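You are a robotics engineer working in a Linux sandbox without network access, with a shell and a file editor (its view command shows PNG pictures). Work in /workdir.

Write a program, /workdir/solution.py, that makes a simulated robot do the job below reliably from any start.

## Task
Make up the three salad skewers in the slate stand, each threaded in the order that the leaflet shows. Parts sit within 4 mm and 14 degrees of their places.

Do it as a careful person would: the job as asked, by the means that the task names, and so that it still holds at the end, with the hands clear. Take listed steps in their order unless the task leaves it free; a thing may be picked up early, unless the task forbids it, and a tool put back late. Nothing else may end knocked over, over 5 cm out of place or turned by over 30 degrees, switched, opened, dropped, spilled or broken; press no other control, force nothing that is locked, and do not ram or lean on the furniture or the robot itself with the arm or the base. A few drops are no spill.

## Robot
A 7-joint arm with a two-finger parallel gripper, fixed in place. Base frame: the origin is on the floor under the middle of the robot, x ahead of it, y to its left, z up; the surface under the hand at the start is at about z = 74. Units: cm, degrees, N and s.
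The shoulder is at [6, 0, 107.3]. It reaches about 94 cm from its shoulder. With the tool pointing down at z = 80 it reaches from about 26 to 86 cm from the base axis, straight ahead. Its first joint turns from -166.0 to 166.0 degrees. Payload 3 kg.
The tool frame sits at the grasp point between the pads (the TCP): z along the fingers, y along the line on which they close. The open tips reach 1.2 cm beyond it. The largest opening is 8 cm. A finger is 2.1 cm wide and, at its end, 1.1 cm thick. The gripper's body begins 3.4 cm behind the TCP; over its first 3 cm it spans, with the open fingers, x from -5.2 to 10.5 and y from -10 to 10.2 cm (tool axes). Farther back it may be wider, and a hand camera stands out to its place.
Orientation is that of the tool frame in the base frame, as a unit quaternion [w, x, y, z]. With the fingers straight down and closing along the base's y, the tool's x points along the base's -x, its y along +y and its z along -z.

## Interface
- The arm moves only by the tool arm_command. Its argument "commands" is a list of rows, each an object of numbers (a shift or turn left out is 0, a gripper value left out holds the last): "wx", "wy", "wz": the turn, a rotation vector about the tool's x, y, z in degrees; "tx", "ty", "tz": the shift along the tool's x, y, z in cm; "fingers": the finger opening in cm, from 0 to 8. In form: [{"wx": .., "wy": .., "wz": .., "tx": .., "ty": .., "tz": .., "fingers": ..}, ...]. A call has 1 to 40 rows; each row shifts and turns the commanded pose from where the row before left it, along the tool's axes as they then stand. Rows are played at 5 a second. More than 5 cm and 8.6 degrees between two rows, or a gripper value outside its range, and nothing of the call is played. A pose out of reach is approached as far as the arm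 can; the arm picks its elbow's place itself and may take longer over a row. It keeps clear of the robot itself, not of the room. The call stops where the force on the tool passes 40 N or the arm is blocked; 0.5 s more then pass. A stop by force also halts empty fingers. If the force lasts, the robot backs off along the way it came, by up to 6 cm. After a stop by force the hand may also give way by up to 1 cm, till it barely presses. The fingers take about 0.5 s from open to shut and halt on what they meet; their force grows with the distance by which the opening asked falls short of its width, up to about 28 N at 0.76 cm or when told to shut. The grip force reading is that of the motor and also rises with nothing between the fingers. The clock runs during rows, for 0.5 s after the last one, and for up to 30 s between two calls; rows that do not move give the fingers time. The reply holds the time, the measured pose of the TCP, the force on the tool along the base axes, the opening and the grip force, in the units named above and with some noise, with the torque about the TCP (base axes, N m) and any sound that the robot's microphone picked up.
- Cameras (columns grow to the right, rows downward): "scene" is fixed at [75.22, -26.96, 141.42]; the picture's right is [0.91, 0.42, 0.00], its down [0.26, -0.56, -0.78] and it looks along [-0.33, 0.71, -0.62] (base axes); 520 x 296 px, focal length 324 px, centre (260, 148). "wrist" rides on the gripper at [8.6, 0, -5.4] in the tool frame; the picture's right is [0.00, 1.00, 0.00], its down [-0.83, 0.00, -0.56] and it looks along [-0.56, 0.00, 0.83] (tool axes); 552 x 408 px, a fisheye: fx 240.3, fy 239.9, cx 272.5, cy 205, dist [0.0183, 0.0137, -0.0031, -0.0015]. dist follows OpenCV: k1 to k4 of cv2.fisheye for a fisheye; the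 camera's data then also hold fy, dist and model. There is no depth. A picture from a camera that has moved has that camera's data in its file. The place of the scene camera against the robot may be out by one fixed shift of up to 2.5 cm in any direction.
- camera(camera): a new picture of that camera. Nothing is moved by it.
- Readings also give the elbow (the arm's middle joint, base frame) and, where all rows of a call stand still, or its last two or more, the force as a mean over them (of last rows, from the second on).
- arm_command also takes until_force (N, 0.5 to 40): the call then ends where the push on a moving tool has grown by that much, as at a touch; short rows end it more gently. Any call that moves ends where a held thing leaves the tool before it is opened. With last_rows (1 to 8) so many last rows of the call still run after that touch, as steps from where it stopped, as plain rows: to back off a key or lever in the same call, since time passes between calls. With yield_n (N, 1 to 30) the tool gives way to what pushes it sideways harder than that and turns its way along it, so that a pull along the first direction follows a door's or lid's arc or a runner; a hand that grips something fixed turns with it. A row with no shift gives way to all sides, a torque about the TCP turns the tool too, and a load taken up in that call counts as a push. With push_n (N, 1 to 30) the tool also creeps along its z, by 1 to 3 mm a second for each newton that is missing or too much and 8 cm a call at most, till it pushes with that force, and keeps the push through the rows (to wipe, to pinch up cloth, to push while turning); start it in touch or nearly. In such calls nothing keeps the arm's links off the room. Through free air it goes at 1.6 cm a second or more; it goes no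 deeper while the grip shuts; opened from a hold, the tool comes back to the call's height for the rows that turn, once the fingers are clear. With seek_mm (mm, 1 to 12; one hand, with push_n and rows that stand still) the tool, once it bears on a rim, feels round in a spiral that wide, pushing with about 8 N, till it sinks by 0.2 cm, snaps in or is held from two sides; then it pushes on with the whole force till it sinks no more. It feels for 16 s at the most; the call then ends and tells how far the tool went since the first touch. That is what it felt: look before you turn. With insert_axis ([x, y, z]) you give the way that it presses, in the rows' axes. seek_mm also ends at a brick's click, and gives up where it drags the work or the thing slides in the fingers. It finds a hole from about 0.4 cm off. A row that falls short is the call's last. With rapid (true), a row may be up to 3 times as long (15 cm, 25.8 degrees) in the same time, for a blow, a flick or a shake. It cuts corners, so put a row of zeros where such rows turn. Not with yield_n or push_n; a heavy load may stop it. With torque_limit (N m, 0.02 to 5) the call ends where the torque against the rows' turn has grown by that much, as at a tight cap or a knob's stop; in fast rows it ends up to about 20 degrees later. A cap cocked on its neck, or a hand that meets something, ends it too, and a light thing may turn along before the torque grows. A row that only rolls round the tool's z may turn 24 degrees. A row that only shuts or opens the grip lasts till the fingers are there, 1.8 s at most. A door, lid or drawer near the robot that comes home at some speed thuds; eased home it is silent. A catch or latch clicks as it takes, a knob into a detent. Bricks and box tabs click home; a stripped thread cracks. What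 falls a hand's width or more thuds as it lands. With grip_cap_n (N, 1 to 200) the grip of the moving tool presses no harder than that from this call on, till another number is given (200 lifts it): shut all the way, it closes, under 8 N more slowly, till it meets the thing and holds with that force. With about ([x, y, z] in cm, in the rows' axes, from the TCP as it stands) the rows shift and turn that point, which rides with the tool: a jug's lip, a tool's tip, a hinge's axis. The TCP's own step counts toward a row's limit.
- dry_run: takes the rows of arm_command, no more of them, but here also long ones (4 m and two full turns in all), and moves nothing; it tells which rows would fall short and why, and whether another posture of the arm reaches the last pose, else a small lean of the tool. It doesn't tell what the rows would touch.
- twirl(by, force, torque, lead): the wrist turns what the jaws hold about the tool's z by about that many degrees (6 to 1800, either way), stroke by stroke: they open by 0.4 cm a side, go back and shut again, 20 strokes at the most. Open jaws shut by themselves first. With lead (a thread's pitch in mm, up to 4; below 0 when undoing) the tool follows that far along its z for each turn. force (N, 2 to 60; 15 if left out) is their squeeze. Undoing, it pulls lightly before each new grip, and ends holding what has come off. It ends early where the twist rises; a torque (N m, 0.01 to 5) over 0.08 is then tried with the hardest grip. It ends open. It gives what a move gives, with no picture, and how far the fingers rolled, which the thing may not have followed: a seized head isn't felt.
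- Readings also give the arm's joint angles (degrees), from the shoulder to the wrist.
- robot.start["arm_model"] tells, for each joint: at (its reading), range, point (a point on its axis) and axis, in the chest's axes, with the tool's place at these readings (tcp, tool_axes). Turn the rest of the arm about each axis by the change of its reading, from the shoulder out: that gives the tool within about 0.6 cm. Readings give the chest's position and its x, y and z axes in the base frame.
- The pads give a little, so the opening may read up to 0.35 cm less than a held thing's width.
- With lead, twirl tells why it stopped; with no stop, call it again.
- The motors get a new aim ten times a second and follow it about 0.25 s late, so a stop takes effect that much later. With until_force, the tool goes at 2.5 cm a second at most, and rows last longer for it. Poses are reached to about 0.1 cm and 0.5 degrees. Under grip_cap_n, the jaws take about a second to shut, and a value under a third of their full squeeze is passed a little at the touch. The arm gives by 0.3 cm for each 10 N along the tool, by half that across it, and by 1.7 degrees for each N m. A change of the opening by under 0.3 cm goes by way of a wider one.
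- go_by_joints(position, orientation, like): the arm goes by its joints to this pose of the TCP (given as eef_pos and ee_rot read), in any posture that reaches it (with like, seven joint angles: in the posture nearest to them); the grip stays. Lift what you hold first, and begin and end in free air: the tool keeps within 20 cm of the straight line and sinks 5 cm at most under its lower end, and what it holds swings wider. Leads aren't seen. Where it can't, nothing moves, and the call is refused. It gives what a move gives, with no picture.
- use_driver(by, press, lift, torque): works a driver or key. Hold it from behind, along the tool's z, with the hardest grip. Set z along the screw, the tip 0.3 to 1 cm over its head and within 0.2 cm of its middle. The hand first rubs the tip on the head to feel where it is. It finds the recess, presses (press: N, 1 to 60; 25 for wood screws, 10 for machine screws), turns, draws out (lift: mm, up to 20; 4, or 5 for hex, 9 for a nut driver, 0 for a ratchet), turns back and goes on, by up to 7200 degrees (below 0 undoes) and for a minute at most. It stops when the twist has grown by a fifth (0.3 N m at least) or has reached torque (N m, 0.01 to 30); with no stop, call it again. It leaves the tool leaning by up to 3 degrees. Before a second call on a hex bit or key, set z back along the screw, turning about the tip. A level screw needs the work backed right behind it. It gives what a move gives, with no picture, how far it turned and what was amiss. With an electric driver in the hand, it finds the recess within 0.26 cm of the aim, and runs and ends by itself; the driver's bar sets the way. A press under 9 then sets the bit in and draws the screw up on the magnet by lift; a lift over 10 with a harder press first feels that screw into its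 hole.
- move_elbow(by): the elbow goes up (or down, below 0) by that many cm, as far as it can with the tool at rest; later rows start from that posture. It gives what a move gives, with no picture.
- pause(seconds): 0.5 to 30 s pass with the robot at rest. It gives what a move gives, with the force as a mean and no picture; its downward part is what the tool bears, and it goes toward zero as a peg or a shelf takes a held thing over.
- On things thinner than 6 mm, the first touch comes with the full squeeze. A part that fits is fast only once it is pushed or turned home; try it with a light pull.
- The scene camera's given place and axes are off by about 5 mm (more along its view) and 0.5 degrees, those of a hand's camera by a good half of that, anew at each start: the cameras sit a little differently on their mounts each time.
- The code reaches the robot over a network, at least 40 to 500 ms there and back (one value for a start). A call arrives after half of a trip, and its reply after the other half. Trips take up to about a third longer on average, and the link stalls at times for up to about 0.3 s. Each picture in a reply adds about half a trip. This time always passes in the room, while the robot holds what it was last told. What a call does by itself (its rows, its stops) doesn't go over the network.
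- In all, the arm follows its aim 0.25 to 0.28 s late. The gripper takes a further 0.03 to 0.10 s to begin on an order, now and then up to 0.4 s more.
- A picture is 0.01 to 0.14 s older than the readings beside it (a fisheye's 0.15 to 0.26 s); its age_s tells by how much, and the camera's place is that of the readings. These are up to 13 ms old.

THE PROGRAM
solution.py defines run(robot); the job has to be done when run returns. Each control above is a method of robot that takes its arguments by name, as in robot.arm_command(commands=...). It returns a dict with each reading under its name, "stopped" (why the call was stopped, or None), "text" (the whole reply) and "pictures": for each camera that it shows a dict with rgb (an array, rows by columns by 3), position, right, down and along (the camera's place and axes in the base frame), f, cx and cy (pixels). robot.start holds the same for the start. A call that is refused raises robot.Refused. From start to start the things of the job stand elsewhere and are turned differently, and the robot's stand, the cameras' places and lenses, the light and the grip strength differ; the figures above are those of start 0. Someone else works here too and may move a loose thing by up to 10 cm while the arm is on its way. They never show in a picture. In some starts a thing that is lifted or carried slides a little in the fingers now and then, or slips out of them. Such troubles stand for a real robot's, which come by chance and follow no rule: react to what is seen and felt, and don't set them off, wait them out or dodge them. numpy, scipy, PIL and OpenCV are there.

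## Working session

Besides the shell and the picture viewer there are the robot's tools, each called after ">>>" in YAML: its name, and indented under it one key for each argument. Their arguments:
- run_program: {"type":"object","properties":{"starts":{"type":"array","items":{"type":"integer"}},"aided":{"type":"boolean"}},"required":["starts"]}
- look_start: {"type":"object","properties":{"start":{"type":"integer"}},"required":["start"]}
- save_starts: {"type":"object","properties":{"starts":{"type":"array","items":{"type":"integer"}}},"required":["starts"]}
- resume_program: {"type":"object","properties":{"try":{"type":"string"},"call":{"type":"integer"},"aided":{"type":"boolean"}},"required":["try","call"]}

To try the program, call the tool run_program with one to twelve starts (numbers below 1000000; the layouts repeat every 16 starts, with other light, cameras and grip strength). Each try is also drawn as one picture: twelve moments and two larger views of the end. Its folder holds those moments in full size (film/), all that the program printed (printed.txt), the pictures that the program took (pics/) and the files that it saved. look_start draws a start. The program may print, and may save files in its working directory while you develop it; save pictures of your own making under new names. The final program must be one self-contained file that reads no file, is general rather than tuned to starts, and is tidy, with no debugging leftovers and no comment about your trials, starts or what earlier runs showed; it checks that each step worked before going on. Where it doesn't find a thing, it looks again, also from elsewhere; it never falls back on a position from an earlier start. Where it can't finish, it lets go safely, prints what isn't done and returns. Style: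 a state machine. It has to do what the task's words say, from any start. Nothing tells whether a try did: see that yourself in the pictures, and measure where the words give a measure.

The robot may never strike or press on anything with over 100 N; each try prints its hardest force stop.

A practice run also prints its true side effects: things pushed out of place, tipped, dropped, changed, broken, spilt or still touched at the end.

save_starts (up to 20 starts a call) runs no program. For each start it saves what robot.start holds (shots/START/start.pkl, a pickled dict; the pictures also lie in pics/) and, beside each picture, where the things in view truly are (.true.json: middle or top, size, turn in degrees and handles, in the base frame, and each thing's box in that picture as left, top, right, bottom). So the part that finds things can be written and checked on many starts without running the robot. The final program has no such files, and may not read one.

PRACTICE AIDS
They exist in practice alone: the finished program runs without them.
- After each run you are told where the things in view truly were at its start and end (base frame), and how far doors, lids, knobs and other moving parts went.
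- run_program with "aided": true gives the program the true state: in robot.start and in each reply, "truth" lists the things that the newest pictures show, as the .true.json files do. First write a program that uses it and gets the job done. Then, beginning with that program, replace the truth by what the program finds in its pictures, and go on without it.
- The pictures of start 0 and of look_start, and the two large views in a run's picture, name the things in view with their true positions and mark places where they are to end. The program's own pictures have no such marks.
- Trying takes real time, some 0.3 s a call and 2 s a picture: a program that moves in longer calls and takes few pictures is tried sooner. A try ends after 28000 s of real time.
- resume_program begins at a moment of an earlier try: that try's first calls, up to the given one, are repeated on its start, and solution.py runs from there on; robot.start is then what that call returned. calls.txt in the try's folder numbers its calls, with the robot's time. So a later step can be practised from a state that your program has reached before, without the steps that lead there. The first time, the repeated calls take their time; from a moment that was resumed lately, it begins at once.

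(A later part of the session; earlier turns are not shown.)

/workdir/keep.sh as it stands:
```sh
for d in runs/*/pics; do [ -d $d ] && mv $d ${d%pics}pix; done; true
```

>>> run_program:
  starts: [576,577,578,579,580,581,582,583,584,588,589,590]
  aided: true

```text
start 576: the program ran to its end; ended at 301 s after 170 calls; force stops 0; side effects: none; picture: runs/050_start576/film.png
truly, at the start (base frame, cm): steel skewer middle [12.4, 61.1, 82.5], turned 69.0 degrees; steel skewer middle [14.0, 65.3, 82.5], turned 69.0 degrees; steel skewer middle [15.6, 69.5, 82.5], turned 69.0 degrees; cucumber chunk middle [55.6, 50.1, 75.9], turned -80.0 degrees; cheese cube middle [79.0, 36.8, 75.0], turned 164.0 degrees; cherry tomato middle [54.7, 39.3, 76.3], turned -171.0 degrees; carrot chunk middle [50.8, 14.7, 74.6], turned -68.0 degrees; black olive middle [49.4, 41.1, 76.2], turned -125.0 degrees; carrot chunk middle [63.3, 12.8, 74.6], turned -3.0 degrees; cherry tomato middle [45.6, 34.4, 76.3], turned -79.0 degrees; cucumber chunk middle [72.0, 48.1, 74.7], turned 110.0 degrees; black olive middle [42.9, 24.3, 75.0], turned 156.0 degrees; cheese cube middle [41.9, 54.2, 75.0], turned 12.0 degrees; cheese cube middle [55.9, 18.4, 76.2], turned -35.0 degrees; black olive middle [55.9, 27.8, 76.2], turned 175.0 degrees; carrot chunk middle [39.3, 28.4, 75.2], turned -42.0 degrees
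truly, at the end (base frame, cm): steel skewer middle [31.8, 53.1, 82.5], turned -45.0 degrees; steel skewer middle [14.0, 65.3, 82.5], turned 69.0 degrees; steel skewer middle [15.6, 69.5, 82.5], turned 69.0 degrees; cucumber chunk middle [55.6, 50.1, 75.9], turned -80.0 degrees; cheese cube middle [79.0, 36.8, 75.0], turned 164.0 degrees; cherry tomato middle [54.7, 39.3, 76.3], turned -171.0 degrees; carrot chunk middle [50.8, 14.7, 74.6], turned -68.0 degrees; black olive middle [49.4, 41.1, 76.2], turned -125.0 degrees; carrot chunk middle [63.3, 12.8, 74.6], turned -3.0 degrees; cherry tomato middle [45.6, 34.4, 76.3], turned -79.0 degrees; cucumber chunk middle [72.0, 48.1, 74.7], turned 110.0 degrees; black olive middle [42.9, 24.3, 75.0], turned 156.0 degrees; cheese cube middle [41.9, 54.2, 75.0], turned 12.0 degrees; cheese cube middle [55.9, 18.4, 76.2], turned -35.0 degrees; black olive middle [55.9, 27.8, 76.2], turned 175.0 degrees; carrot chunk middle [39.3, 28.4, 75.2], turned -42.0 degrees
[69] plant_skewer: a move was stopped: injected slip 1
STUCK
CHECKED

start 577: the program ran to its end; ended at 331 s after 183 calls; force stops 0; side effects: none; picture: runs/050_start577/film.png
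truly, at the start (base frame, cm): steel skewer middle [1.0, 75.4, 82.5], turned 64.0 degrees; steel skewer middle [2.9, 79.5, 82.5], turned 64.0 degrees; steel skewer middle [4.9, 83.5, 82.5], turned 64.0 degrees; cucumber chunk middle [33.2, 63.7, 74.7], turned 146.0 degrees; cheese cube middle [28.7, 38.7, 75.0], turned 171.0 degrees; cherry tomato middle [50.3, 40.0, 76.3], turned 110.0 degrees; carrot chunk middle [33.5, 75.4, 74.6], turned -33.0 degrees; black olive middle [41.1, 27.6, 75.0], turned -70.0 degrees; carrot chunk middle [43.5, 40.9, 75.8], turned 8.0 degrees; cherry tomato middle [40.0, 56.3, 76.3], turned -42.0 degrees; cucumber chunk middle [35.6, 42.0, 75.9], turned 125.0 degrees; black olive middle [61.1, 38.6, 76.2], turned 155.0 degrees; cheese cube middle [64.0, 51.3, 75.0], turned 92.0 degrees; cheese cube middle [57.5, 48.7, 76.2], turned -29.0 degrees; carrot chunk middle [61.9, 46.7, 75.8], turned 177.0 degrees; cucumber chunk middle [55.4, 31.2, 75.9], turned 101.0 degrees
truly, at the end (base frame, cm): steel skewer middle [9.7, 68.8, 74.1], turned 47.0 degrees; steel skewer middle [2.9, 79.5, 82.5], turned 64.0 degrees; steel skewer middle [4.9, 83.6, 82.5], turned 64.0 degrees; cucumber chunk middle [33.2, 63.7, 74.7], turned 146.0 degrees; cheese cube middle [28.7, 38.7, 75.0], turned 171.0 degrees; cherry tomato middle [50.3, 40.0, 76.3], turned 110.0 degrees; carrot chunk middle [33.5, 75.4, 74.6], turned -33.0 degrees; black olive middle [41.1, 27.6, 75.0], turned -70.0 degrees; carrot chunk middle [43.5, 40.9, 75.8], turned 8.0 degrees; cherry tomato middle [40.0, 56.3, 76.3], turned -42.0 degrees; cucumber chunk middle [35.6, 42.0, 75.9], turned 125.0 degrees; black olive middle [61.1, 38.6, 76.2], turned 155.0 degrees; cheese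 cube middle [64.0, 51.3, 75.0], turned 92.0 degrees; cheese cube middle [57.5, 48.7, 76.2], turned -29.0 degrees; black olive middle [49.0, 58.1, 76.2], turned 115.0 degrees; carrot chunk middle [61.9, 46.7, 75.8], turned 177.0 degrees
[63] plant_skewer: a move was stopped: injected slip 1
[99] find_skewer: the fallen skewer doesn't show 2
GAVE UP

start 578: the program ran to its end; ended at 281 s after 152 calls; force stops 0; side effects: none; picture: runs/050_start578/film.png
truly, at the start (base frame, cm): steel skewer middle [9.5, 71.8, 82.5], turned 11.0 degrees; steel skewer middle [13.9, 72.6, 82.5], turned 11.0 degrees; steel skewer middle [18.3, 73.5, 82.5], turned 11.0 degrees; cucumber chunk middle [54.9, 16.1, 75.9], turned 70.0 degrees; cheese cube middle [45.5, 53.5, 75.0], turned -128.0 degrees; cherry tomato middle [75.1, 35.8, 75.1], turned -163.0 degrees; carrot chunk middle [23.3, 67.8, 74.6], turned -1.0 degrees; black olive middle [14.7, 48.5, 75.0], turned 75.0 degrees; carrot chunk middle [50.9, 44.4, 75.8], turned -163.0 degrees; cherry tomato middle [37.3, 55.6, 75.1], turned 167.0 degrees; cucumber chunk middle [35.3, 33.2, 75.9], turned -160.0 degrees; black olive middle [60.2, 44.8, 76.2], turned -57.0 degrees; cheese cube middle [65.1, 33.1, 76.2], turned -140.0 degrees; cheese cube middle [43.2, 49.3, 75.0], turned 173.0 degrees; black olive middle [25.7, 32.5, 75.0], turned 118.0 degrees; carrot chunk middle [38.2, 23.4, 75.3], turned 126.0 degrees
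truly, at the end (base frame, cm): steel skewer middle [24.7, 53.0, 82.5], turned -46.0 degrees; steel skewer middle [13.9, 72.7, 82.5], turned 11.0 degrees; steel skewer middle [18.3, 73.5, 82.5], turned 11.0 degrees; cucumber chunk middle [54.9, 16.1, 75.9], turned 70.0 degrees; cheese cube middle [45.5, 53.5, 75.0], turned -128.0 degrees; cherry tomato middle [75.1, 35.8, 75.1], turned -163.0 degrees; carrot chunk middle [23.3, 67.8, 74.6], turned -1.0 degrees; black olive middle [14.7, 48.5, 75.0], turned 75.0 degrees; carrot chunk middle [50.9, 44.4, 75.8], turned -163.0 degrees; cherry tomato middle [37.3, 55.6, 75.1], turned 167.0 degrees; cucumber chunk middle [35.3, 33.2, 75.9], turned -160.0 degrees; black olive middle [60.2, 44.8, 76.2], turned -57.0 degrees; cheese cube middle [65.1, 33.1, 76.2], turned -140.0 degrees; cheese cube middle [43.2, 49.3, 75.0], turned 173.0 degrees; black olive middle [25.7, 32.5, 75.0], turned 118.0 degrees; carrot chunk middle [38.2, 23.4, 75.3], turned 126.0 degrees
[73] plant_skewer: a move was stopped: injected slip 1
STUCK
CHECKED

start 579: the program ran to its end; ended at 341 s after 199 calls; force stops 0; side effects: none; picture: runs/050_start579/film.png
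truly, at the start (base frame, cm): steel skewer middle [4.9, 76.8, 82.5], turned 42.0 degrees; steel skewer middle [8.3, 79.8, 82.5], turned 42.0 degrees; steel skewer middle [11.6, 82.8, 82.5], turned 42.0 degrees; cucumber chunk middle [65.1, 33.0, 75.9], turned 44.0 degrees; cheese cube middle [55.7, 48.9, 76.2], turned 134.0 degrees; cherry tomato middle [21.3, 53.0, 75.1], turned -166.0 degrees; carrot chunk middle [66.1, 62.5, 74.6], turned 115.0 degrees; black olive middle [41.4, 24.3, 75.0], turned 68.0 degrees; carrot chunk middle [53.4, 37.0, 75.8], turned 56.0 degrees; cherry tomato middle [40.7, 48.2, 76.3], turned -61.0 degrees; cucumber chunk middle [35.7, 42.8, 75.9], turned -146.0 degrees; black olive middle [37.1, 29.8, 75.0], turned -109.0 degrees; cheese cube middle [69.9, 34.3, 75.0], turned 98.0 degrees; cheese cube middle [49.2, 48.1, 76.2], turned -93.0 degrees; black olive middle [45.3, 32.2, 76.2], turned -177.0 degrees; carrot chunk middle [24.9, 46.4, 74.6], turned 104.0 degrees
truly, at the end (base frame, cm): steel skewer middle [19.1, 65.8, 82.5], turned 135.0 degrees; steel skewer middle [30.4, 54.4, 82.5], turned -44.0 degrees; steel skewer middle [11.7, 82.8, 82.5], turned 42.0 degrees; cucumber chunk middle [65.1, 33.0, 75.9], turned 44.0 degrees; cheese cube middle [55.7, 48.9, 76.2], turned 134.0 degrees; cherry tomato middle [21.3, 53.0, 75.1], turned -166.0 degrees; carrot chunk middle [66.1, 62.5, 74.6], turned 115.0 degrees; black olive middle [41.4, 24.3, 75.0], turned 68.0 degrees; carrot chunk middle [53.4, 37.0, 75.8], turned 56.0 degrees; cherry tomato middle [40.7, 48.2, 76.3], turned -61.0 degrees; cucumber chunk middle [35.7, 42.8, 75.9], turned -146.0 degrees; black olive middle [37.1, 29.8, 75.0], turned -109.0 degrees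; cheese cube middle [69.9, 34.3, 75.0], turned 98.0 degrees; cheese cube middle [49.2, 48.1, 76.2], turned -93.0 degrees; black olive middle [45.3, 32.2, 76.2], turned -177.0 degrees; carrot chunk middle [24.9, 46.4, 74.6], turned 104.0 degrees
[96] plant_skewer: a move was stopped: injected slip 1
STUCK
CHECKED

start 580: the program ran to its end; ended at 312 s after 141 calls; force stops 0; side effects: none; picture: runs/050_start580/film.png
truly, at the start (base frame, cm): steel skewer middle [-2.0, 71.3, 82.5], turned 77.0 degrees; steel skewer middle [-1.0, 75.7, 82.5], turned 77.0 degrees; steel skewer middle [0.1, 80.1, 82.5], turned 77.0 degrees; cucumber chunk middle [26.5, 54.9, 74.7], turned 20.0 degrees; cheese cube middle [24.3, 61.2, 75.0], turned -30.0 degrees; cherry tomato middle [23.9, 28.4, 75.2], turned 140.0 degrees; carrot chunk middle [45.5, 20.9, 75.8], turned 37.0 degrees; black olive middle [28.7, 60.1, 75.0], turned -140.0 degrees; carrot chunk middle [67.8, 46.2, 74.6], turned -83.0 degrees; cherry tomato middle [65.5, 28.7, 75.1], turned -127.0 degrees; cucumber chunk middle [36.1, 61.4, 74.7], turned -57.0 degrees; black olive middle [34.2, 50.4, 76.2], turned 152.0 degrees; cheese cube middle [48.7, 52.5, 75.0], turned 86.0 degrees; cheese cube middle [32.5, 20.9, 75.0], turned 2.0 degrees; black olive middle [36.3, 30.8, 76.2], turned -105.0 degrees; carrot chunk middle [33.8, 34.1, 75.8], turned 144.0 degrees
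truly, at the end (base frame, cm): steel skewer middle [8.5, 62.2, 82.5], turned -45.0 degrees; steel skewer middle [-1.0, 75.7, 82.5], turned 76.0 degrees; steel skewer middle [0.1, 80.1, 82.5], turned 76.0 degrees; cucumber chunk middle [26.5, 54.9, 74.7], turned 20.0 degrees; cheese cube middle [24.3, 61.2, 75.0], turned -30.0 degrees; cherry tomato middle [23.9, 28.4, 75.2], turned 140.0 degrees; carrot chunk middle [45.5, 20.9, 75.8], turned 37.0 degrees; black olive middle [28.7, 60.1, 75.0], turned -140.0 degrees; carrot chunk middle [67.8, 46.2, 74.6], turned -83.0 degrees; cherry tomato middle [65.5, 28.7, 75.1], turned -127.0 degrees; cucumber chunk middle [36.1, 61.4, 74.7], turned -57.0 degrees; black olive middle [34.2, 50.4, 76.2], turned 152.0 degrees; cheese cube middle [48.7, 52.5, 75.0], turned 86.0 degrees; cheese cube middle [32.5, 20.9, 75.0], turned 2.0 degrees; black olive middle [36.3, 30.8, 76.2], turned -105.0 degrees; carrot chunk middle [33.8, 34.1, 75.8], turned 144.0 degrees
[65] plant_skewer: a move was stopped: injected slip 1
STUCK
CHECKED

start 581: the program ran to its end; ended at 524 s after 299 calls; force stops 0; side effects: skewer is still touched; picture: runs/050_start581/film.png
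truly, at the start (base frame, cm): steel skewer middle [1.5, 71.5, 82.5], turned 31.0 degrees; steel skewer middle [5.3, 73.8, 82.5], turned 31.0 degrees; steel skewer middle [9.2, 76.0, 82.5], turned 31.0 degrees; cucumber chunk middle [70.6, 34.5, 74.7], turned 124.0 degrees; cheese cube middle [52.2, 20.2, 76.2], turned 103.0 degrees; cherry tomato middle [68.1, 40.4, 75.1], turned -107.0 degrees; carrot chunk middle [57.3, 27.7, 75.8], turned -88.0 degrees; black olive middle [35.5, 37.9, 76.2], turned -29.0 degrees; carrot chunk middle [45.1, 30.3, 75.8], turned 141.0 degrees; cherry tomato middle [46.1, 54.9, 76.3], turned 13.0 degrees; cucumber chunk middle [64.6, 49.5, 74.7], turned 40.0 degrees; black olive middle [42.8, 16.8, 74.9], turned 132.0 degrees; cheese cube middle [39.0, 20.6, 75.0], turned 53.0 degrees; cheese cube middle [54.4, 47.3, 76.2], turned -129.0 degrees; black olive middle [34.2, 48.1, 75.0], turned 179.0 degrees; carrot chunk middle [63.1, 57.0, 74.6], turned 165.0 degrees
truly, at the end (base frame, cm): steel skewer middle [21.4, 56.7, 87.9], turned 113.0 degrees; steel skewer middle [5.3, 73.8, 82.5], turned 31.0 degrees; steel skewer middle [9.2, 76.0, 82.5], turned 31.0 degrees; cheese cube middle [52.2, 20.2, 76.2], turned 103.0 degrees; black olive middle [35.5, 37.9, 76.2], turned -29.0 degrees; cherry tomato middle [46.1, 54.9, 76.3], turned 13.0 degrees; cucumber chunk middle [64.6, 49.5, 74.7], turned 40.0 degrees; black olive middle [42.8, 16.8, 74.9], turned 132.0 degrees; cheese cube middle [39.0, 20.6, 75.0], turned 53.0 degrees; carrot chunk middle [63.1, 57.0, 74.6], turned 165.0 degrees; cucumber chunk middle [33.7, 55.9, 74.7], turned -87.0 degrees; cherry tomato middle [42.6, 60.2, 75.1], turned -162.0 degrees; slate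 stand middle [21.2, 56.6, 75.7], turned -45.0 degrees; white skewer holder middle [5.3, 73.8, 75.7], turned 31.0 degrees; skewer leaflet middle [45.5, 83.6, 87.3], turned -59.0 degrees; white garnish board middle [47.7, 36.4, 74.6], turned -45.0 degrees
[68] plant_skewer: a move was stopped: injected slip 1
[103] take_lying: the fingers missed the skewer 2
GAVE UP

start 582: the program ran to its end; ended at 342 s after 207 calls; force stops 0; side effects: none; picture: runs/050_start582/film.png
truly, at the start (base frame, cm): steel skewer middle [2.8, 71.7, 82.5], turned 73.0 degrees; steel skewer middle [4.2, 76.0, 82.5], turned 73.0 degrees; steel skewer middle [5.5, 80.2, 82.5], turned 73.0 degrees; cucumber chunk middle [39.1, 46.1, 75.9], turned 20.0 degrees; cheese cube middle [11.1, 41.1, 75.0], turned -65.0 degrees; cherry tomato middle [28.2, 24.3, 75.1], turned 116.0 degrees; carrot chunk middle [37.7, 30.3, 75.8], turned 167.0 degrees; black olive middle [40.7, 25.1, 76.2], turned 70.0 degrees; carrot chunk middle [16.2, 44.2, 74.6], turned -158.0 degrees; cherry tomato middle [27.9, 68.9, 75.1], turned 25.0 degrees; cucumber chunk middle [57.9, 41.9, 74.7], turned 135.0 degrees; black olive middle [34.6, 57.8, 75.0], turned 109.0 degrees; cheese cube middle [34.7, 36.7, 76.2], turned 116.0 degrees; cheese cube middle [36.7, 53.0, 76.2], turned -67.0 degrees; black olive middle [39.9, 35.5, 76.2], turned -26.0 degrees; carrot chunk middle [28.0, 41.6, 75.8], turned -52.0 degrees
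truly, at the end (base frame, cm): steel skewer middle [8.5, 62.3, 82.5], turned 135.0 degrees; steel skewer middle [14.1, 56.5, 82.5], turned 135.0 degrees; steel skewer middle [19.8, 50.9, 82.5], turned -45.0 degrees; cucumber chunk middle [39.1, 46.1, 75.9], turned 20.0 degrees; cheese cube middle [11.1, 41.1, 75.0], turned -65.0 degrees; cherry tomato middle [28.2, 24.3, 75.1], turned 116.0 degrees; carrot chunk middle [37.7, 30.3, 75.8], turned 167.0 degrees; black olive middle [40.7, 25.1, 76.2], turned 70.0 degrees; carrot chunk middle [16.2, 44.2, 74.6], turned -158.0 degrees; cherry tomato middle [27.9, 68.9, 75.1], turned 25.0 degrees; cucumber chunk middle [57.9, 41.9, 74.7], turned 135.0 degrees; black olive middle [34.6, 57.8, 75.0], turned 109.0 degrees; cheese cube middle [34.7, 36.7, 76.2], turned 116.0 degrees; cheese cube middle [36.7, 53.0, 76.2], turned -67.0 degrees; black olive middle [39.9, 35.5, 76.2], turned -26.0 degrees; carrot chunk middle [28.0, 41.6, 75.8], turned -52.0 degrees
[128] plant_skewer: a move was stopped: injected slip 1
STUCK
CHECKED

start 583: the program ran to its end; ended at 335 s after 186 calls; force stops 0; side effects: none; picture: runs/050_start583/film.png
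truly, at the start (base frame, cm): steel skewer middle [44.9, 59.2, 82.5], turned 16.0 degrees; steel skewer middle [49.2, 60.5, 82.5], turned 16.0 degrees; steel skewer middle [53.5, 61.7, 82.5], turned 16.0 degrees; cucumber chunk middle [61.7, 8.9, 75.9], turned 167.0 degrees; cheese cube middle [54.8, 32.3, 75.0], turned 61.0 degrees; cherry tomato middle [34.8, 26.7, 75.1], turned -65.0 degrees; carrot chunk middle [43.2, -17.2, 75.8], turned 130.0 degrees; black olive middle [57.8, -11.4, 76.2], turned 32.0 degrees; carrot chunk middle [36.2, -16.5, 75.8], turned 51.0 degrees; cherry tomato middle [38.8, -6.9, 76.3], turned 18.0 degrees; cucumber chunk middle [67.2, -12.8, 74.7], turned 78.0 degrees; black olive middle [46.1, -10.9, 76.2], turned -100.0 degrees; cheese cube middle [34.2, 22.1, 75.0], turned -164.0 degrees; cheese cube middle [50.0, -7.1, 76.2], turned 115.0 degrees; black olive middle [53.5, -14.2, 76.2], turned -73.0 degrees; carrot chunk middle [57.9, 16.6, 74.6], turned -113.0 degrees
truly, at the end (base frame, cm): steel skewer middle [45.0, 43.0, 82.5], turned -89.0 degrees; steel skewer middle [45.0, 35.0, 82.5], turned -90.0 degrees; steel skewer middle [45.0, 27.0, 82.5], turned 90.0 degrees; cucumber chunk middle [61.7, 8.9, 75.9], turned 167.0 degrees; cheese cube middle [54.8, 32.3, 75.0], turned 61.0 degrees; cherry tomato middle [34.8, 26.7, 75.1], turned -65.0 degrees; carrot chunk middle [43.2, -17.2, 75.8], turned 130.0 degrees; black olive middle [57.8, -11.4, 76.2], turned 32.0 degrees; carrot chunk middle [36.2, -16.5, 75.8], turned 51.0 degrees; cherry tomato middle [38.8, -6.9, 76.3], turned 18.0 degrees; cucumber chunk middle [67.2, -12.8, 74.7], turned 78.0 degrees; black olive middle [46.1, -10.9, 76.2], turned -100.0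 degrees; cheese cube middle [34.2, 22.1, 75.0], turned -164.0 degrees; cheese cube middle [50.0, -7.1, 76.2], turned 115.0 degrees; black olive middle [53.5, -14.2, 76.2], turned -73.0 degrees; carrot chunk middle [57.9, 16.6, 74.6], turned -113.0 degrees
[153] plant_skewer: a move was stopped: injected slip 1
CHECKED

start 584: the program ran to its end; ended at 214 s after 122 calls; force stops 0; side effects: none; picture: runs/050_start584/film.png
truly, at the start (base frame, cm): steel skewer middle [10.2, 59.0, 82.5], turned 38.0 degrees; steel skewer middle [13.7, 61.8, 82.5], turned 38.0 degrees; steel skewer middle [17.2, 64.5, 82.5], turned 38.0 degrees; cucumber chunk middle [44.2, 53.0, 74.7], turned 98.0 degrees; cheese cube middle [53.2, 11.6, 76.2], turned 128.0 degrees; cherry tomato middle [38.0, 38.7, 75.3], turned -18.0 degrees; carrot chunk middle [52.4, 31.7, 75.8], turned 149.0 degrees; black olive middle [36.8, 50.6, 75.0], turned 107.0 degrees; carrot chunk middle [57.0, 20.1, 75.8], turned 154.0 degrees; cherry tomato middle [54.7, 47.2, 76.3], turned -40.0 degrees; cucumber chunk middle [78.6, 33.8, 74.7], turned -68.0 degrees; black olive middle [65.4, 12.2, 74.9], turned 43.0 degrees; cheese cube middle [35.2, 25.0, 75.0], turned 140.0 degrees; cheese cube middle [46.1, 14.3, 75.0], turned 99.0 degrees; black olive middle [67.1, 27.6, 76.2], turned 93.0 degrees; carrot chunk middle [55.4, 39.4, 75.8], turned 128.0 degrees
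truly, at the end (base frame, cm): steel skewer middle [33.9, 43.9, 82.5], turned -44.0 degrees; steel skewer middle [13.9, 61.6, 82.5], turned 40.0 degrees; steel skewer middle [17.3, 64.5, 82.5], turned 40.0 degrees; cucumber chunk middle [44.2, 53.0, 74.7], turned 98.0 degrees; cheese cube middle [53.2, 11.6, 76.2], turned 128.0 degrees; cherry tomato middle [38.0, 38.7, 75.3], turned -18.0 degrees; carrot chunk middle [52.4, 31.7, 75.8], turned 149.0 degrees; black olive middle [36.8, 50.6, 75.0], turned 107.0 degrees; carrot chunk middle [57.0, 20.1, 75.8], turned 154.0 degrees; cherry tomato middle [54.7, 47.2, 76.3], turned -40.0 degrees; cucumber chunk middle [78.6, 33.8, 74.7], turned -68.0 degrees; black olive middle [65.4, 12.2, 74.9], turned 43.0 degrees; cheese cube middle [35.2, 25.0, 75.0], turned 140.0 degrees; cheese cube middle [46.1, 14.3, 75.0], turned 99.0 degrees; black olive middle [67.1, 27.6, 76.2], turned 93.0 degrees; carrot chunk middle [55.4, 39.4, 75.8], turned 128.0 degrees
[70] plant_skewer: a move was stopped: injected slip 1
STUCK
CHECKED

start 588: the program ran to its end; ended at 331 s after 174 calls; force stops 0; side effects: none; picture: runs/050_start588/film.png
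truly, at the start (base frame, cm): steel skewer middle [18.6, 69.8, 82.5], turned 53.0 degrees; steel skewer middle [21.3, 73.4, 82.5], turned 53.0 degrees; steel skewer middle [24.0, 77.0, 82.5], turned 53.0 degrees; cucumber chunk middle [50.2, 44.1, 75.9], turned 37.0 degrees; cheese cube middle [68.1, 40.7, 75.0], turned 72.0 degrees; cherry tomato middle [32.0, 27.2, 75.1], turned 124.0 degrees; carrot chunk middle [43.8, 60.0, 74.6], turned -34.0 degrees; black olive middle [45.2, 15.5, 75.0], turned -67.0 degrees; carrot chunk middle [63.9, 19.4, 75.8], turned 151.0 degrees; cherry tomato middle [56.4, 19.9, 76.3], turned 9.0 degrees; cucumber chunk middle [72.8, 26.6, 75.9], turned -75.0 degrees; black olive middle [45.6, 53.4, 75.0], turned 75.0 degrees; cheese cube middle [27.3, 41.2, 75.0], turned -105.0 degrees; cheese cube middle [64.7, 38.4, 76.2], turned 150.0 degrees; black olive middle [73.0, 34.6, 75.0], turned 158.0 degrees; carrot chunk middle [44.9, 38.7, 75.8], turned 51.0 degrees
truly, at the end (base frame, cm): steel skewer middle [22.6, 55.2, 82.5], turned -45.0 degrees; steel skewer middle [33.9, 43.8, 82.5], turned -45.0 degrees; steel skewer middle [23.9, 77.0, 82.5], turned 53.0 degrees; cucumber chunk middle [50.2, 44.1, 75.9], turned 37.0 degrees; cheese cube middle [68.1, 40.7, 75.0], turned 72.0 degrees; cherry tomato middle [32.0, 27.2, 75.1], turned 124.0 degrees; carrot chunk middle [43.8, 60.0, 74.6], turned -34.0 degrees; black olive middle [45.2, 15.5, 75.0], turned -67.0 degrees; carrot chunk middle [63.9, 19.4, 75.8], turned 151.0 degrees; cherry tomato middle [56.4, 19.9, 76.3], turned 9.0 degrees; cucumber chunk middle [72.8, 26.6, 75.9], turned -75.0 degrees; black olive middle [45.6, 53.4, 75.0], turned 75.0 degrees; cheese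 cube middle [27.3, 41.2, 75.0], turned -105.0 degrees; cheese cube middle [64.7, 38.4, 76.2], turned 150.0 degrees; black olive middle [73.0, 34.6, 75.0], turned 158.0 degrees; carrot chunk middle [44.9, 38.7, 75.8], turned 51.0 degrees
[98] plant_skewer: a move was stopped: injected slip 1
STUCK
CHECKED

start 589: the program ran to its end; ended at 282 s after 149 calls; force stops 0; side effects: none; picture: runs/050_start589/film.png
truly, at the start (base frame, cm): steel skewer middle [16.5, 70.0, 82.5], turned 58.0 degrees; steel skewer middle [18.9, 73.8, 82.5], turned 58.0 degrees; steel skewer middle [21.3, 77.6, 82.5], turned 58.0 degrees; cucumber chunk middle [30.3, 36.2, 74.7], turned -151.0 degrees; cheese cube middle [43.2, 44.1, 76.2], turned -135.0 degrees; cherry tomato middle [53.9, 29.7, 76.3], turned 132.0 degrees; carrot chunk middle [26.0, 65.7, 74.6], turned 71.0 degrees; black olive middle [42.9, 55.8, 75.0], turned -59.0 degrees; carrot chunk middle [67.4, 47.9, 74.6], turned 104.0 degrees; cherry tomato middle [53.5, 21.8, 76.3], turned -160.0 degrees; cucumber chunk middle [73.2, 37.3, 74.7], turned -26.0 degrees; black olive middle [51.6, 9.2, 75.0], turned 11.0 degrees; cheese cube middle [63.5, 32.8, 76.2], turned 151.0 degrees; cheese cube middle [70.0, 43.3, 75.0], turned 111.0 degrees; black olive middle [48.0, 24.3, 76.2], turned 35.0 degrees; carrot chunk middle [41.7, 49.4, 74.6], turned 111.0 degrees
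truly, at the end (base frame, cm): steel skewer middle [24.8, 53.0, 82.5], turned -45.0 degrees; steel skewer middle [18.9, 73.7, 82.5], turned 58.0 degrees; steel skewer middle [21.3, 77.6, 82.5], turned 58.0 degrees; cucumber chunk middle [30.3, 36.2, 74.7], turned -151.0 degrees; cheese cube middle [43.2, 44.1, 76.2], turned -135.0 degrees; cherry tomato middle [53.9, 29.7, 76.3], turned 132.0 degrees; carrot chunk middle [26.0, 65.7, 74.6], turned 71.0 degrees; black olive middle [42.9, 55.8, 75.0], turned -59.0 degrees; carrot chunk middle [67.4, 47.9, 74.6], turned 104.0 degrees; cherry tomato middle [53.5, 21.8, 76.3], turned -160.0 degrees; cucumber chunk middle [73.2, 37.3, 74.7], turned -26.0 degrees; black olive middle [51.6, 9.2, 75.0], turned 11.0 degrees; cheese cube middle [63.5, 32.8, 76.2], turned 151.0 degrees; cheese cube middle [70.0, 43.3, 75.0], turned 111.0 degrees; black olive middle [48.0, 24.3, 76.2], turned 35.0 degrees; carrot chunk middle [41.7, 49.4, 74.6], turned 111.0 degrees
[70] plant_skewer: a move was stopped: injected slip 1
STUCK
CHECKED

start 590: the program ran to its end; ended at 294 s after 152 calls; force stops 0; side effects: garnish board is still touched; picture: runs/050_start590/film.png
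truly, at the start (base frame, cm): steel skewer middle [48.3, 56.7, 82.5], turned 13.0 degrees; steel skewer middle [52.7, 57.7, 82.5], turned 13.0 degrees; steel skewer middle [57.1, 58.7, 82.5], turned 13.0 degrees; cucumber chunk middle [64.7, 12.9, 75.9], turned 95.0 degrees; cheese cube middle [62.0, -6.6, 76.2], turned 19.0 degrees; cherry tomato middle [41.8, 3.8, 75.1], turned -37.0 degrees; carrot chunk middle [70.8, 26.3, 74.6], turned 25.0 degrees; black olive middle [57.0, -12.8, 76.2], turned 2.0 degrees; carrot chunk middle [48.8, 9.8, 75.8], turned -2.0 degrees; cherry tomato middle [68.7, -18.0, 75.3], turned -130.0 degrees; cucumber chunk middle [79.3, -5.2, 74.7], turned 13.0 degrees; black olive middle [78.6, 5.3, 75.0], turned -25.0 degrees; cheese cube middle [69.9, 19.3, 75.0], turned 8.0 degrees; cheese cube middle [67.3, -3.0, 76.2], turned -89.0 degrees; black olive middle [44.3, 18.2, 75.0], turned -3.0 degrees; carrot chunk middle [49.2, 18.7, 75.2], turned 6.0 degrees
truly, at the end (base frame, cm): steel skewer middle [48.4, -7.8, 75.3], turned 16.0 degrees; steel skewer middle [52.7, 57.7, 82.5], turned 13.0 degrees; steel skewer middle [57.1, 58.7, 82.5], turned 13.0 degrees; cucumber chunk middle [64.7, 12.9, 75.9], turned 95.0 degrees; cheese cube middle [62.0, -6.6, 76.2], turned 19.0 degrees; cherry tomato middle [41.8, 3.8, 75.1], turned -37.0 degrees; carrot chunk middle [70.8, 26.3, 74.6], turned 25.0 degrees; black olive middle [57.0, -12.8, 76.2], turned 2.0 degrees; carrot chunk middle [48.8, 9.8, 75.8], turned -2.0 degrees; cherry tomato middle [68.7, -18.0, 75.3], turned -130.0 degrees; cucumber chunk middle [79.3, -5.2, 74.7], turned 13.0 degrees; black olive middle [78.6, 5.3, 75.0], turned -25.0 degrees; cheese cube middle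 [69.9, 19.3, 75.0], turned 8.0 degrees; cheese cube middle [67.3, -3.0, 76.2], turned -89.0 degrees; black olive middle [44.3, 18.2, 75.0], turned -3.0 degrees; carrot chunk middle [49.2, 18.7, 75.2], turned 6.0 degrees
[60] plant_skewer: a move was stopped: injected slip 1
[121] replant_skewer: a move was stopped: stopped in row 14: the held thing left the tool; the c 2
GAVE UP
```

```bash
cd /workdir; sh keep.sh; cp final_047.py solution.py; cp -r src src_050; for n in 577 581 590; do echo "== $n"; sed -n '/INJECT/,$p' runs/050_start$n/dbg.txt | cut -c1-210; done
```

```text
== 577
[63 p18] INJECT 0 [ 3.67 74.45 95.7 ]
[63 p18] !! plant_skewer: a move was stopped: injected slip
[81 p23] ring [ 3.67 74.45 74.  ]
[81 p23] candidate 0.16 [ 3.33 71.66 80.37] [ 0.04 -0.1   0.99] [-0.62 -0.78 -0.06]
[81 p23] candidate 0.20 [ 0.31 63.23 74.25] [-0.74  0.67 -0.09] [ 0.05 -0.09 -1.  ]
[90 p26] close 0.08 [ 2.73 72.43 76.68] [-0.07 -0.17  0.98] [-0.51 -0.84 -0.19] 2
[90 p26] near None None
[99 p29] close 0.25 [ 6.38 57.61 73.96] [-0.7   0.71 -0.02] [-0.42 -0.4   0.82] 3
[99 p29] near None None
[99 p29] !! find_skewer: the fallen skewer doesn't show
[132 p38] survey [('car', 0.01), ('car', 0.02), ('cuc', 0.03), ('cuc', 0.03), ('car', 0.03), ('tom', 0.04), ('che', 0.04), ('tom', 0.04), ('oli', 0.05), ('tom', 0.05), ('cuc', 0.06), ('oli', 0.06), ('che', 0.09
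[148 p43] ring [ 3.67 74.45 74.  ]
[148 p43] candidate 0.23 [ 6.85 79.29 75.06] [ 0.41  0.91 -0.06] [-0.11 -0.01 -0.99]
[157 p46] near None None
[157 p46] !! find_skewer: the fallen skewer doesn't show
[174 p51] ring [ 3.67 74.45 74.  ]
[174 p51] candidate 0.17 [14.5  69.7  77.35] [ 0.95 -0.31  0.06] [-0.09 -0.43 -0.9 ]
[183 p54] near None None
[183 p54] !! find_skewer: the fallen skewer doesn't show
== 581
[68 p19] INJECT 0 [11.14 65.22 95.9 ]
[68 p19] !! plant_skewer: a move was stopped: injected slip
[86 p24] ring [11.14 65.22 74.  ]
[86 p24] candidate 0.44 [15.09 69.52 74.23] [ 1.   -0.07  0.  ] [-0.06 -0.91  0.4 ]
[95 p27] close 0.47 [15.46 69.48 74.03] [ 1.   -0.07 -0.05] [-0.04 -0.93  0.37] 3
[95 p27] near [15.46 69.48 74.15] [ 1.   -0.07  0.  ]
[98 p27] pick [ 21.45  69.08  75.49  -3.83 -20.  ] 1.80 -20.00 13.50
[102 p27] gap 0.00 [21.49 69.25 75.55]
[103 p27] !! take_lying: the fingers missed the skewer
[132 p36] survey [('car', 0.01), ('car', 0.02), ('tom', 0.02), ('che', 0.03), ('tom', 0.03), ('tom', 0.04), ('cuc', 0.05), ('cuc', 0.07), ('che', 0.08), ('car', 0.08), ('cuc', 0.09), ('oli', 0.1), ('oli', 0.11)
[148 p41] ring [11.14 65.22 74.  ]
[148 p41] candidate 0.36 [14.85 68.59 74.  ] [1.   0.07 0.  ] [ 0.03 -0.39 -0.92]
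[148 p41] candidate 0.20 [10.31 79.84 77.95] [-0.49  0.74  0.46] [-0.31  0.35 -0.88]
[148 p41] candidate 0.24 [ 9.13 47.35 74.4 ] [-0.72  0.68 -0.09] [-0.38 -0.29  0.88]
[157 p44] close 0.45 [14.86 68.51 74.02] [1.   0.09 0.01] [ 0.09 -1.    0.01] 3
[157 p44] near [14.86 68.51 74.15] [1.   0.09 0.  ]
[159 p44] pick [ 20.83  69.03  75.59   4.99 -45.  ] 1.80 -45.00 13.50
[163 p44] gap 0.17 [20.82 69.01 75.58]
[166 p44] lay [ 65.85  27.28  76.79 -44.88 -45.06]
[180 p47] close 0.56 [61.55 31.52 75.38] [ 0.71 -0.7  -0.03] [-0.66 -0.69  0.3 ] 3
[180 p47] near [61.55 31.52 75.35] [ 0.71 -0.7   0.  ]
[183 p47] pick [ 64.4   28.72  75.74 -44.49 -45.  ] 1.80 nan 11.50
[185 p47] gap 0.12 [64.42 28.66 75.61]
[191 p47] slide 0.43
[196 p48] hover 44.87 [21.25 56.49 90.86] [([21.3, 56.5, 90.9], 135.0, 0, 15.0)] -44.83
[200 p48] feel 0.00 0.00 0.00 -0.01 2.36
[207 p48] feel 0.00 0.00 11.00 -0.01 2.36
[213 p48] feel 0.00 0.00 -11.00 -0.02 2.36
[224 p48] feel 0.15 0.00 0.00 0.14 2.36
[228 p48] feel 0.15 0.00 11.00 -0.01 2.36
[232 p48] feel 0.15 0.00 -11.00 0.04 2.36
[240 p48] feel -0.15 0.00 0.00 0.03 2.36
[245 p48] feel -0.15 0.00 11.00 -0.06 2.36
[256 p48] feel -0.15 0.00 -11.00 -0.08 2.36
[263 p48] feel 0.00 0.14 0.00 0.06 2.36
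[268 p48] feel 0.00 0.14 11.00 -0.07 2.36
[272 p48] feel 0.00 0.14 -11.00 0.00 2.36
[277 p48] feel 0.00 -0.14 0.00 -0.04 2.36
[283 p48] feel 0.00 -0.14 11.00 -0.07 2.36
[288 p48] feel 0.00 -0.14 -11.00 0.03 2.36
[293 p48] feel 0.00 0.00 22.00 -0.01 2.36
== 590
[60 p18] INJECT 0 [51.33 50.67 95.7 ]
[60 p18] !! plant_skewer: a move was stopped: injected slip
[77 p23] ring [51.33 50.67 74.  ]
[77 p23] candidate 0.39 [56.97 50.12 74.  ] [ 0.93 -0.37  0.  ] [-0.31 -0.76 -0.58]
[77 p23] candidate 0.22 [57.79 48.22 76.85] [ 0.88 -0.13 -0.46] [ 0.33 -0.51  0.79]
[87 p26] close 0.44 [56.98 50.15 73.81] [ 0.93 -0.37 -0.02] [-0.31 -0.75 -0.58] 3
[87 p26] near [56.98 50.15 74.15] [ 0.93 -0.37  0.  ]
[89 p26] pick [ 62.56  47.94  75.36 -21.66 -10.  ] 1.80 -10.00 13.50
[94 p26] gap 0.17 [62.53 47.97 75.38]
[97 p26] lay [ 49.68 -17.09  76.57 -89.71  -9.92]
[112 p29] close 0.56 [ 49.66 -11.08  75.18] [ 0.01 -1.    0.01] [-0.99 -0.01 -0.15] 3
[112 p29] near [ 49.66 -11.08  75.35] [ 0.01 -1.    0.  ]
[115 p29] pick [ 49.68 -15.08  75.74 -89.71 -45.  ] 1.80 nan 11.50
[118 p29] gap 0.17 [ 49.63 -15.14  75.61]
[121 p29] !! replant_skewer: a move was stopped: stopped in row 14: the held thing left the tool; the commanded pose is now the measured one
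[138 p34] ring [50.35 -6.36 74.  ]
[138 p34] candidate 0.63 [48.37 -7.82 75.28] [ 0.28 -0.96  0.  ] [-0.77 -0.22 -0.59]
[138 p34] candidate 0.16 [ 50.22 -12.18  80.93] [0.06 0.15 0.99] [ 0.36 -0.92  0.12]
[138 p34] candidate 0.28 [ 66.79 -13.34  74.77] [-0.99 -0.06 -0.08] [ 0.09 -0.08 -0.99]
[147 p37] close 0.63 [48.45 -8.06 75.21] [ 0.28 -0.96 -0.  ] [-0.9  -0.26 -0.36] 3
[147 p37] near [48.45 -8.06 75.35] [ 0.28 -0.96  0.  ]
[150 p37] pick [ 50.11 -13.83  76.23 -73.95 -50.  ] 1.80 nan 13.50
[152 p37] !! take_lying: the fingers met something beside the skewer
```

```bash
cd /workdir; for n in 576 578 579 580 582 583 584 588 589; do echo "== $n"; sed -n '/INJECT/,$p' runs/050_start$n/dbg.txt | grep -v "ring\|near\|candidate\|!!\|gap" | cut -c1-170; done
```

```text
== 576
[69 p19] INJECT 0 [21.18 59.67 95.89]
[95 p27] close 0.57 [19.77 52.95 74.19] [ 0.38 -0.93  0.  ] [-0.33 -0.13  0.93] 3
[98 p27] pick [ 22.04  47.39  75.36 112.14  10.  ] 1.80 10.00 13.50
[107 p27] lay [ 70.56  17.84  76.57 134.78   9.8 ]
[121 p30] close 0.41 [66.35 22.35 75.41] [ 0.7  -0.71 -0.04] [-0.6  -0.56 -0.57] 3
[124 p30] pick [ 69.16  19.5   75.74 -45.45 -45.  ] 1.80 nan 11.50
[133 p30] slide 0.41
[138 p31] hover 44.99 [31.97 53.01 91.05] [([32.0, 53.0, 91.0], -45.0, 1, 15.0)] -45.08
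[143 p31] feel 0.00 0.00 0.00 -0.05 2.45
[149 p31] feel 0.00 0.00 11.00 0.00 2.45
[154 p31] feel 0.00 0.00 -11.00 0.00 2.45
[160 p31] feel 0.15 0.00 0.00 2.46 2.45
[163 p32] stuck [([31.8, 53.1, 82.5], -45.0, 0, 15.0)]
== 578
[73 p19] INJECT 0 [19.08 58.86 95.74]
[99 p27] close 0.64 [13.34 54.56 76.43] [-0.55 -0.77 -0.33] [ 0.7  -0.64  0.31] 3
[102 p27] pick [12.24 53.02 75.94 54.49 10.  ] 1.80 -9.30 9.45
[108 p27] lay [ 63.4   23.43  76.56 134.52  -9.61]
[122 p30] close 0.50 [61.98 24.83 75.22] [ 0.7  -0.71  0.01] [-0.71 -0.7   0.04] 3
[125 p30] pick [ 64.78  21.97  75.74 -45.59 -45.  ] 1.80 nan 11.50
[135 p30] slide 0.37
[140 p31] hover 44.90 [24.64 53.14 90.74] [([24.6, 53.1, 90.8], -46.0, 0, 15.0)] -45.02
[143 p31] feel 0.00 0.00 0.00 2.46 2.38
[146 p32] stuck [([24.7, 53.0, 82.5], -46.0, 0, 15.0)]
== 579
[96 p23] INJECT 1 [ 21.24  63.58 107.88]
[123 p31] close 0.30 [21.78 79.76 73.37] [ 0.19 -0.98 -0.03] [-0.33 -0.1   0.94] 3
[141 p37] close 0.43 [21.97 79.29 73.96] [-0.18  0.98 -0.01] [-0.25 -0.06 -0.97] 3
[143 p37] pick [ 22.33  77.32  75.2  100.23   0.  ] 1.80 0.00 5.50
[150 p37] lay [ 50.76  23.58  76.4  -45.09  -0.03]
[166 p40] close 0.52 [53.06 21.19 75.32] [ 0.71 -0.7  -0.01] [-0.67 -0.68  0.3 ] 3
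[169 p40] pick [ 55.92  18.39  75.74 -44.51 -45.  ] 1.80 nan 11.50
[178 p40] slide 1.19
[183 p41] hover 44.58 [30.46 54.3  90.93] [([30.5, 54.3, 90.9], -44.0, 0, 15.0)] -45.00
[190 p41] feel 0.00 0.00 0.00 2.43 2.38
[193 p42] stuck [([30.4, 54.4, 82.5], -44.0, 0, 15.0)]
== 580
[65 p19] INJECT 0 [ 8.45 62.35 95.77]
[91 p27] close 0.52 [13.18 68.14 76.29] [ 0.77  0.56 -0.31] [ 0.63 -0.75  0.2 ] 2
[93 p27] pick [ 14.71  69.26  75.96  36.22 -20.  ] 1.80 -2.09 9.41
[98 p27] lay [ 51.41  25.68  76.43 -45.3   -1.83]
[113 p30] close 0.56 [50.47 26.69 75.36] [ 0.71 -0.71 -0.  ] [-0.7  -0.7   0.17] 2
[116 p30] pick [ 53.29  23.85  75.74 -45.13 -45.  ] 1.80 nan 11.50
[125 p30] slide 0.90
[129 p31] hover 45.09 [ 8.49 62.18 90.79] [([8.5, 62.2, 90.8], -44.0, 0, 15.0)] -44.96
[132 p31] feel 0.00 0.00 0.00 2.35 2.40
[135 p32] stuck [([8.5, 62.2, 82.5], -45.0, 0, 15.0)]
== 582
[128 p29] INJECT 2 [11.68 67.38 95.83]
[154 p37] close 0.58 [19.19 72.5  74.06] [ 0.99 -0.11  0.  ] [-0.11 -0.99 -0.11] 3
[156 p37] pick [ 19.19  72.5   75.2  173.74   0.  ] 1.80 0.00 7.50
[162 p37] lay [ 40.06  18.98  76.41 135.07  -0.01]
[175 p40] close 0.58 [40.06 18.99 75.29] [ 0.71 -0.7  -0.  ] [-0.66 -0.67 -0.35] 3
[178 p40] pick [ 42.92  16.18  75.71 -44.5  -30.  ] 1.80 nan 11.50
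[187 p40] slide 0.25
[191 p41] hover 60.01 [19.77 50.85 90.91] [([19.8, 50.9, 91.0], -46.0, 0, 15.0)] -45.17
[197 p41] feel 0.00 0.00 0.00 2.02 2.34
[200 p42] stuck [([19.8, 50.9, 82.5], -45.0, 0, 15.0)]
== 583
[153 p28] INJECT 2 [45.14 26.93 95.73]
[179 p36] close 0.41 [44.95 27.13 82.79] [-0.  0.  1.] [-0.02 -1.    0.  ] 3
== 584
[70 p19] INJECT 0 [11.63 58.55 95.8 ]
[97 p27] close 0.43 [10.52 58.8  84.12] [ 0.03 -0.    1.  ] [-0.8  -0.6   0.02] 3
[106 p27] slide 1.70
[111 p28] hover -0.07 [33.98 43.86 90.78] [([33.9, 43.9, 90.9], -44.0, 0, 15.0)] -45.24
[113 p28] feel 0.00 0.00 0.00 2.39 2.34
[116 p29] stuck [([33.9, 43.9, 82.5], -44.0, 0, 15.0)]
== 588
[98 p24] INJECT 1 [28.14 49.67 95.78]
[124 p32] close 0.67 [24.54 42.79 76.23] [-0.31 -0.9  -0.3 ] [-0.84  0.41 -0.35] 3
[126 p32] pick [23.   38.28 75.21 71.19  0.  ] 1.80 -17.65 12.35
[132 p32] lay [ 60.15   9.79  76.66 134.91 -17.9 ]
[144 p35] close 0.51 [56.82 13.11 75.12] [ 0.7  -0.71 -0.  ] [-0.71 -0.7  -0.09] 3
[147 p35] pick [ 59.63  10.27  75.74 -45.3  -45.  ] 1.80 nan 11.50
[156 p35] slide 0.41
[161 p36] hover 44.80 [33.92 43.87 90.83] [([33.9, 43.9, 90.9], -45.0, 0, 15.0)] -45.08
[164 p36] feel 0.00 0.00 0.00 2.39 2.34
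[167 p37] stuck [([33.9, 43.8, 82.5], -45.0, 0, 15.0)]
== 589
[70 p19] INJECT 0 [17.05 67.57 95.82]
[96 p27] close 0.53 [22.98 64.38 75.96] [ 0.76 -0.58 -0.28] [-0.6  -0.8   0.04] 3
[99 p27] pick [ 22.98  64.38  76.69 142.43  15.  ] 1.00 -1.40 7.29
[107 p27] lay [ 61.42  24.04  76.43 105.13  -1.58]
[120 p30] close 0.51 [61.88 22.23 75.36] [ 0.26 -0.97 -0.  ] [-0.97 -0.26  0.02] 3
[123 p30] pick [ 62.92  18.36  75.74 -75.04 -45.  ] 1.80 nan 11.50
[131 p30] slide 2.22
[136 p31] hover 44.93 [24.61 53.11 90.74] [([24.6, 53.1, 90.8], -45.0, 0, 15.1)] -45.06
[139 p31] feel 0.00 0.00 0.00 2.39 2.31
[142 p32] stuck [([24.8, 53.0, 82.5], -45.0, 0, 15.0)]
```

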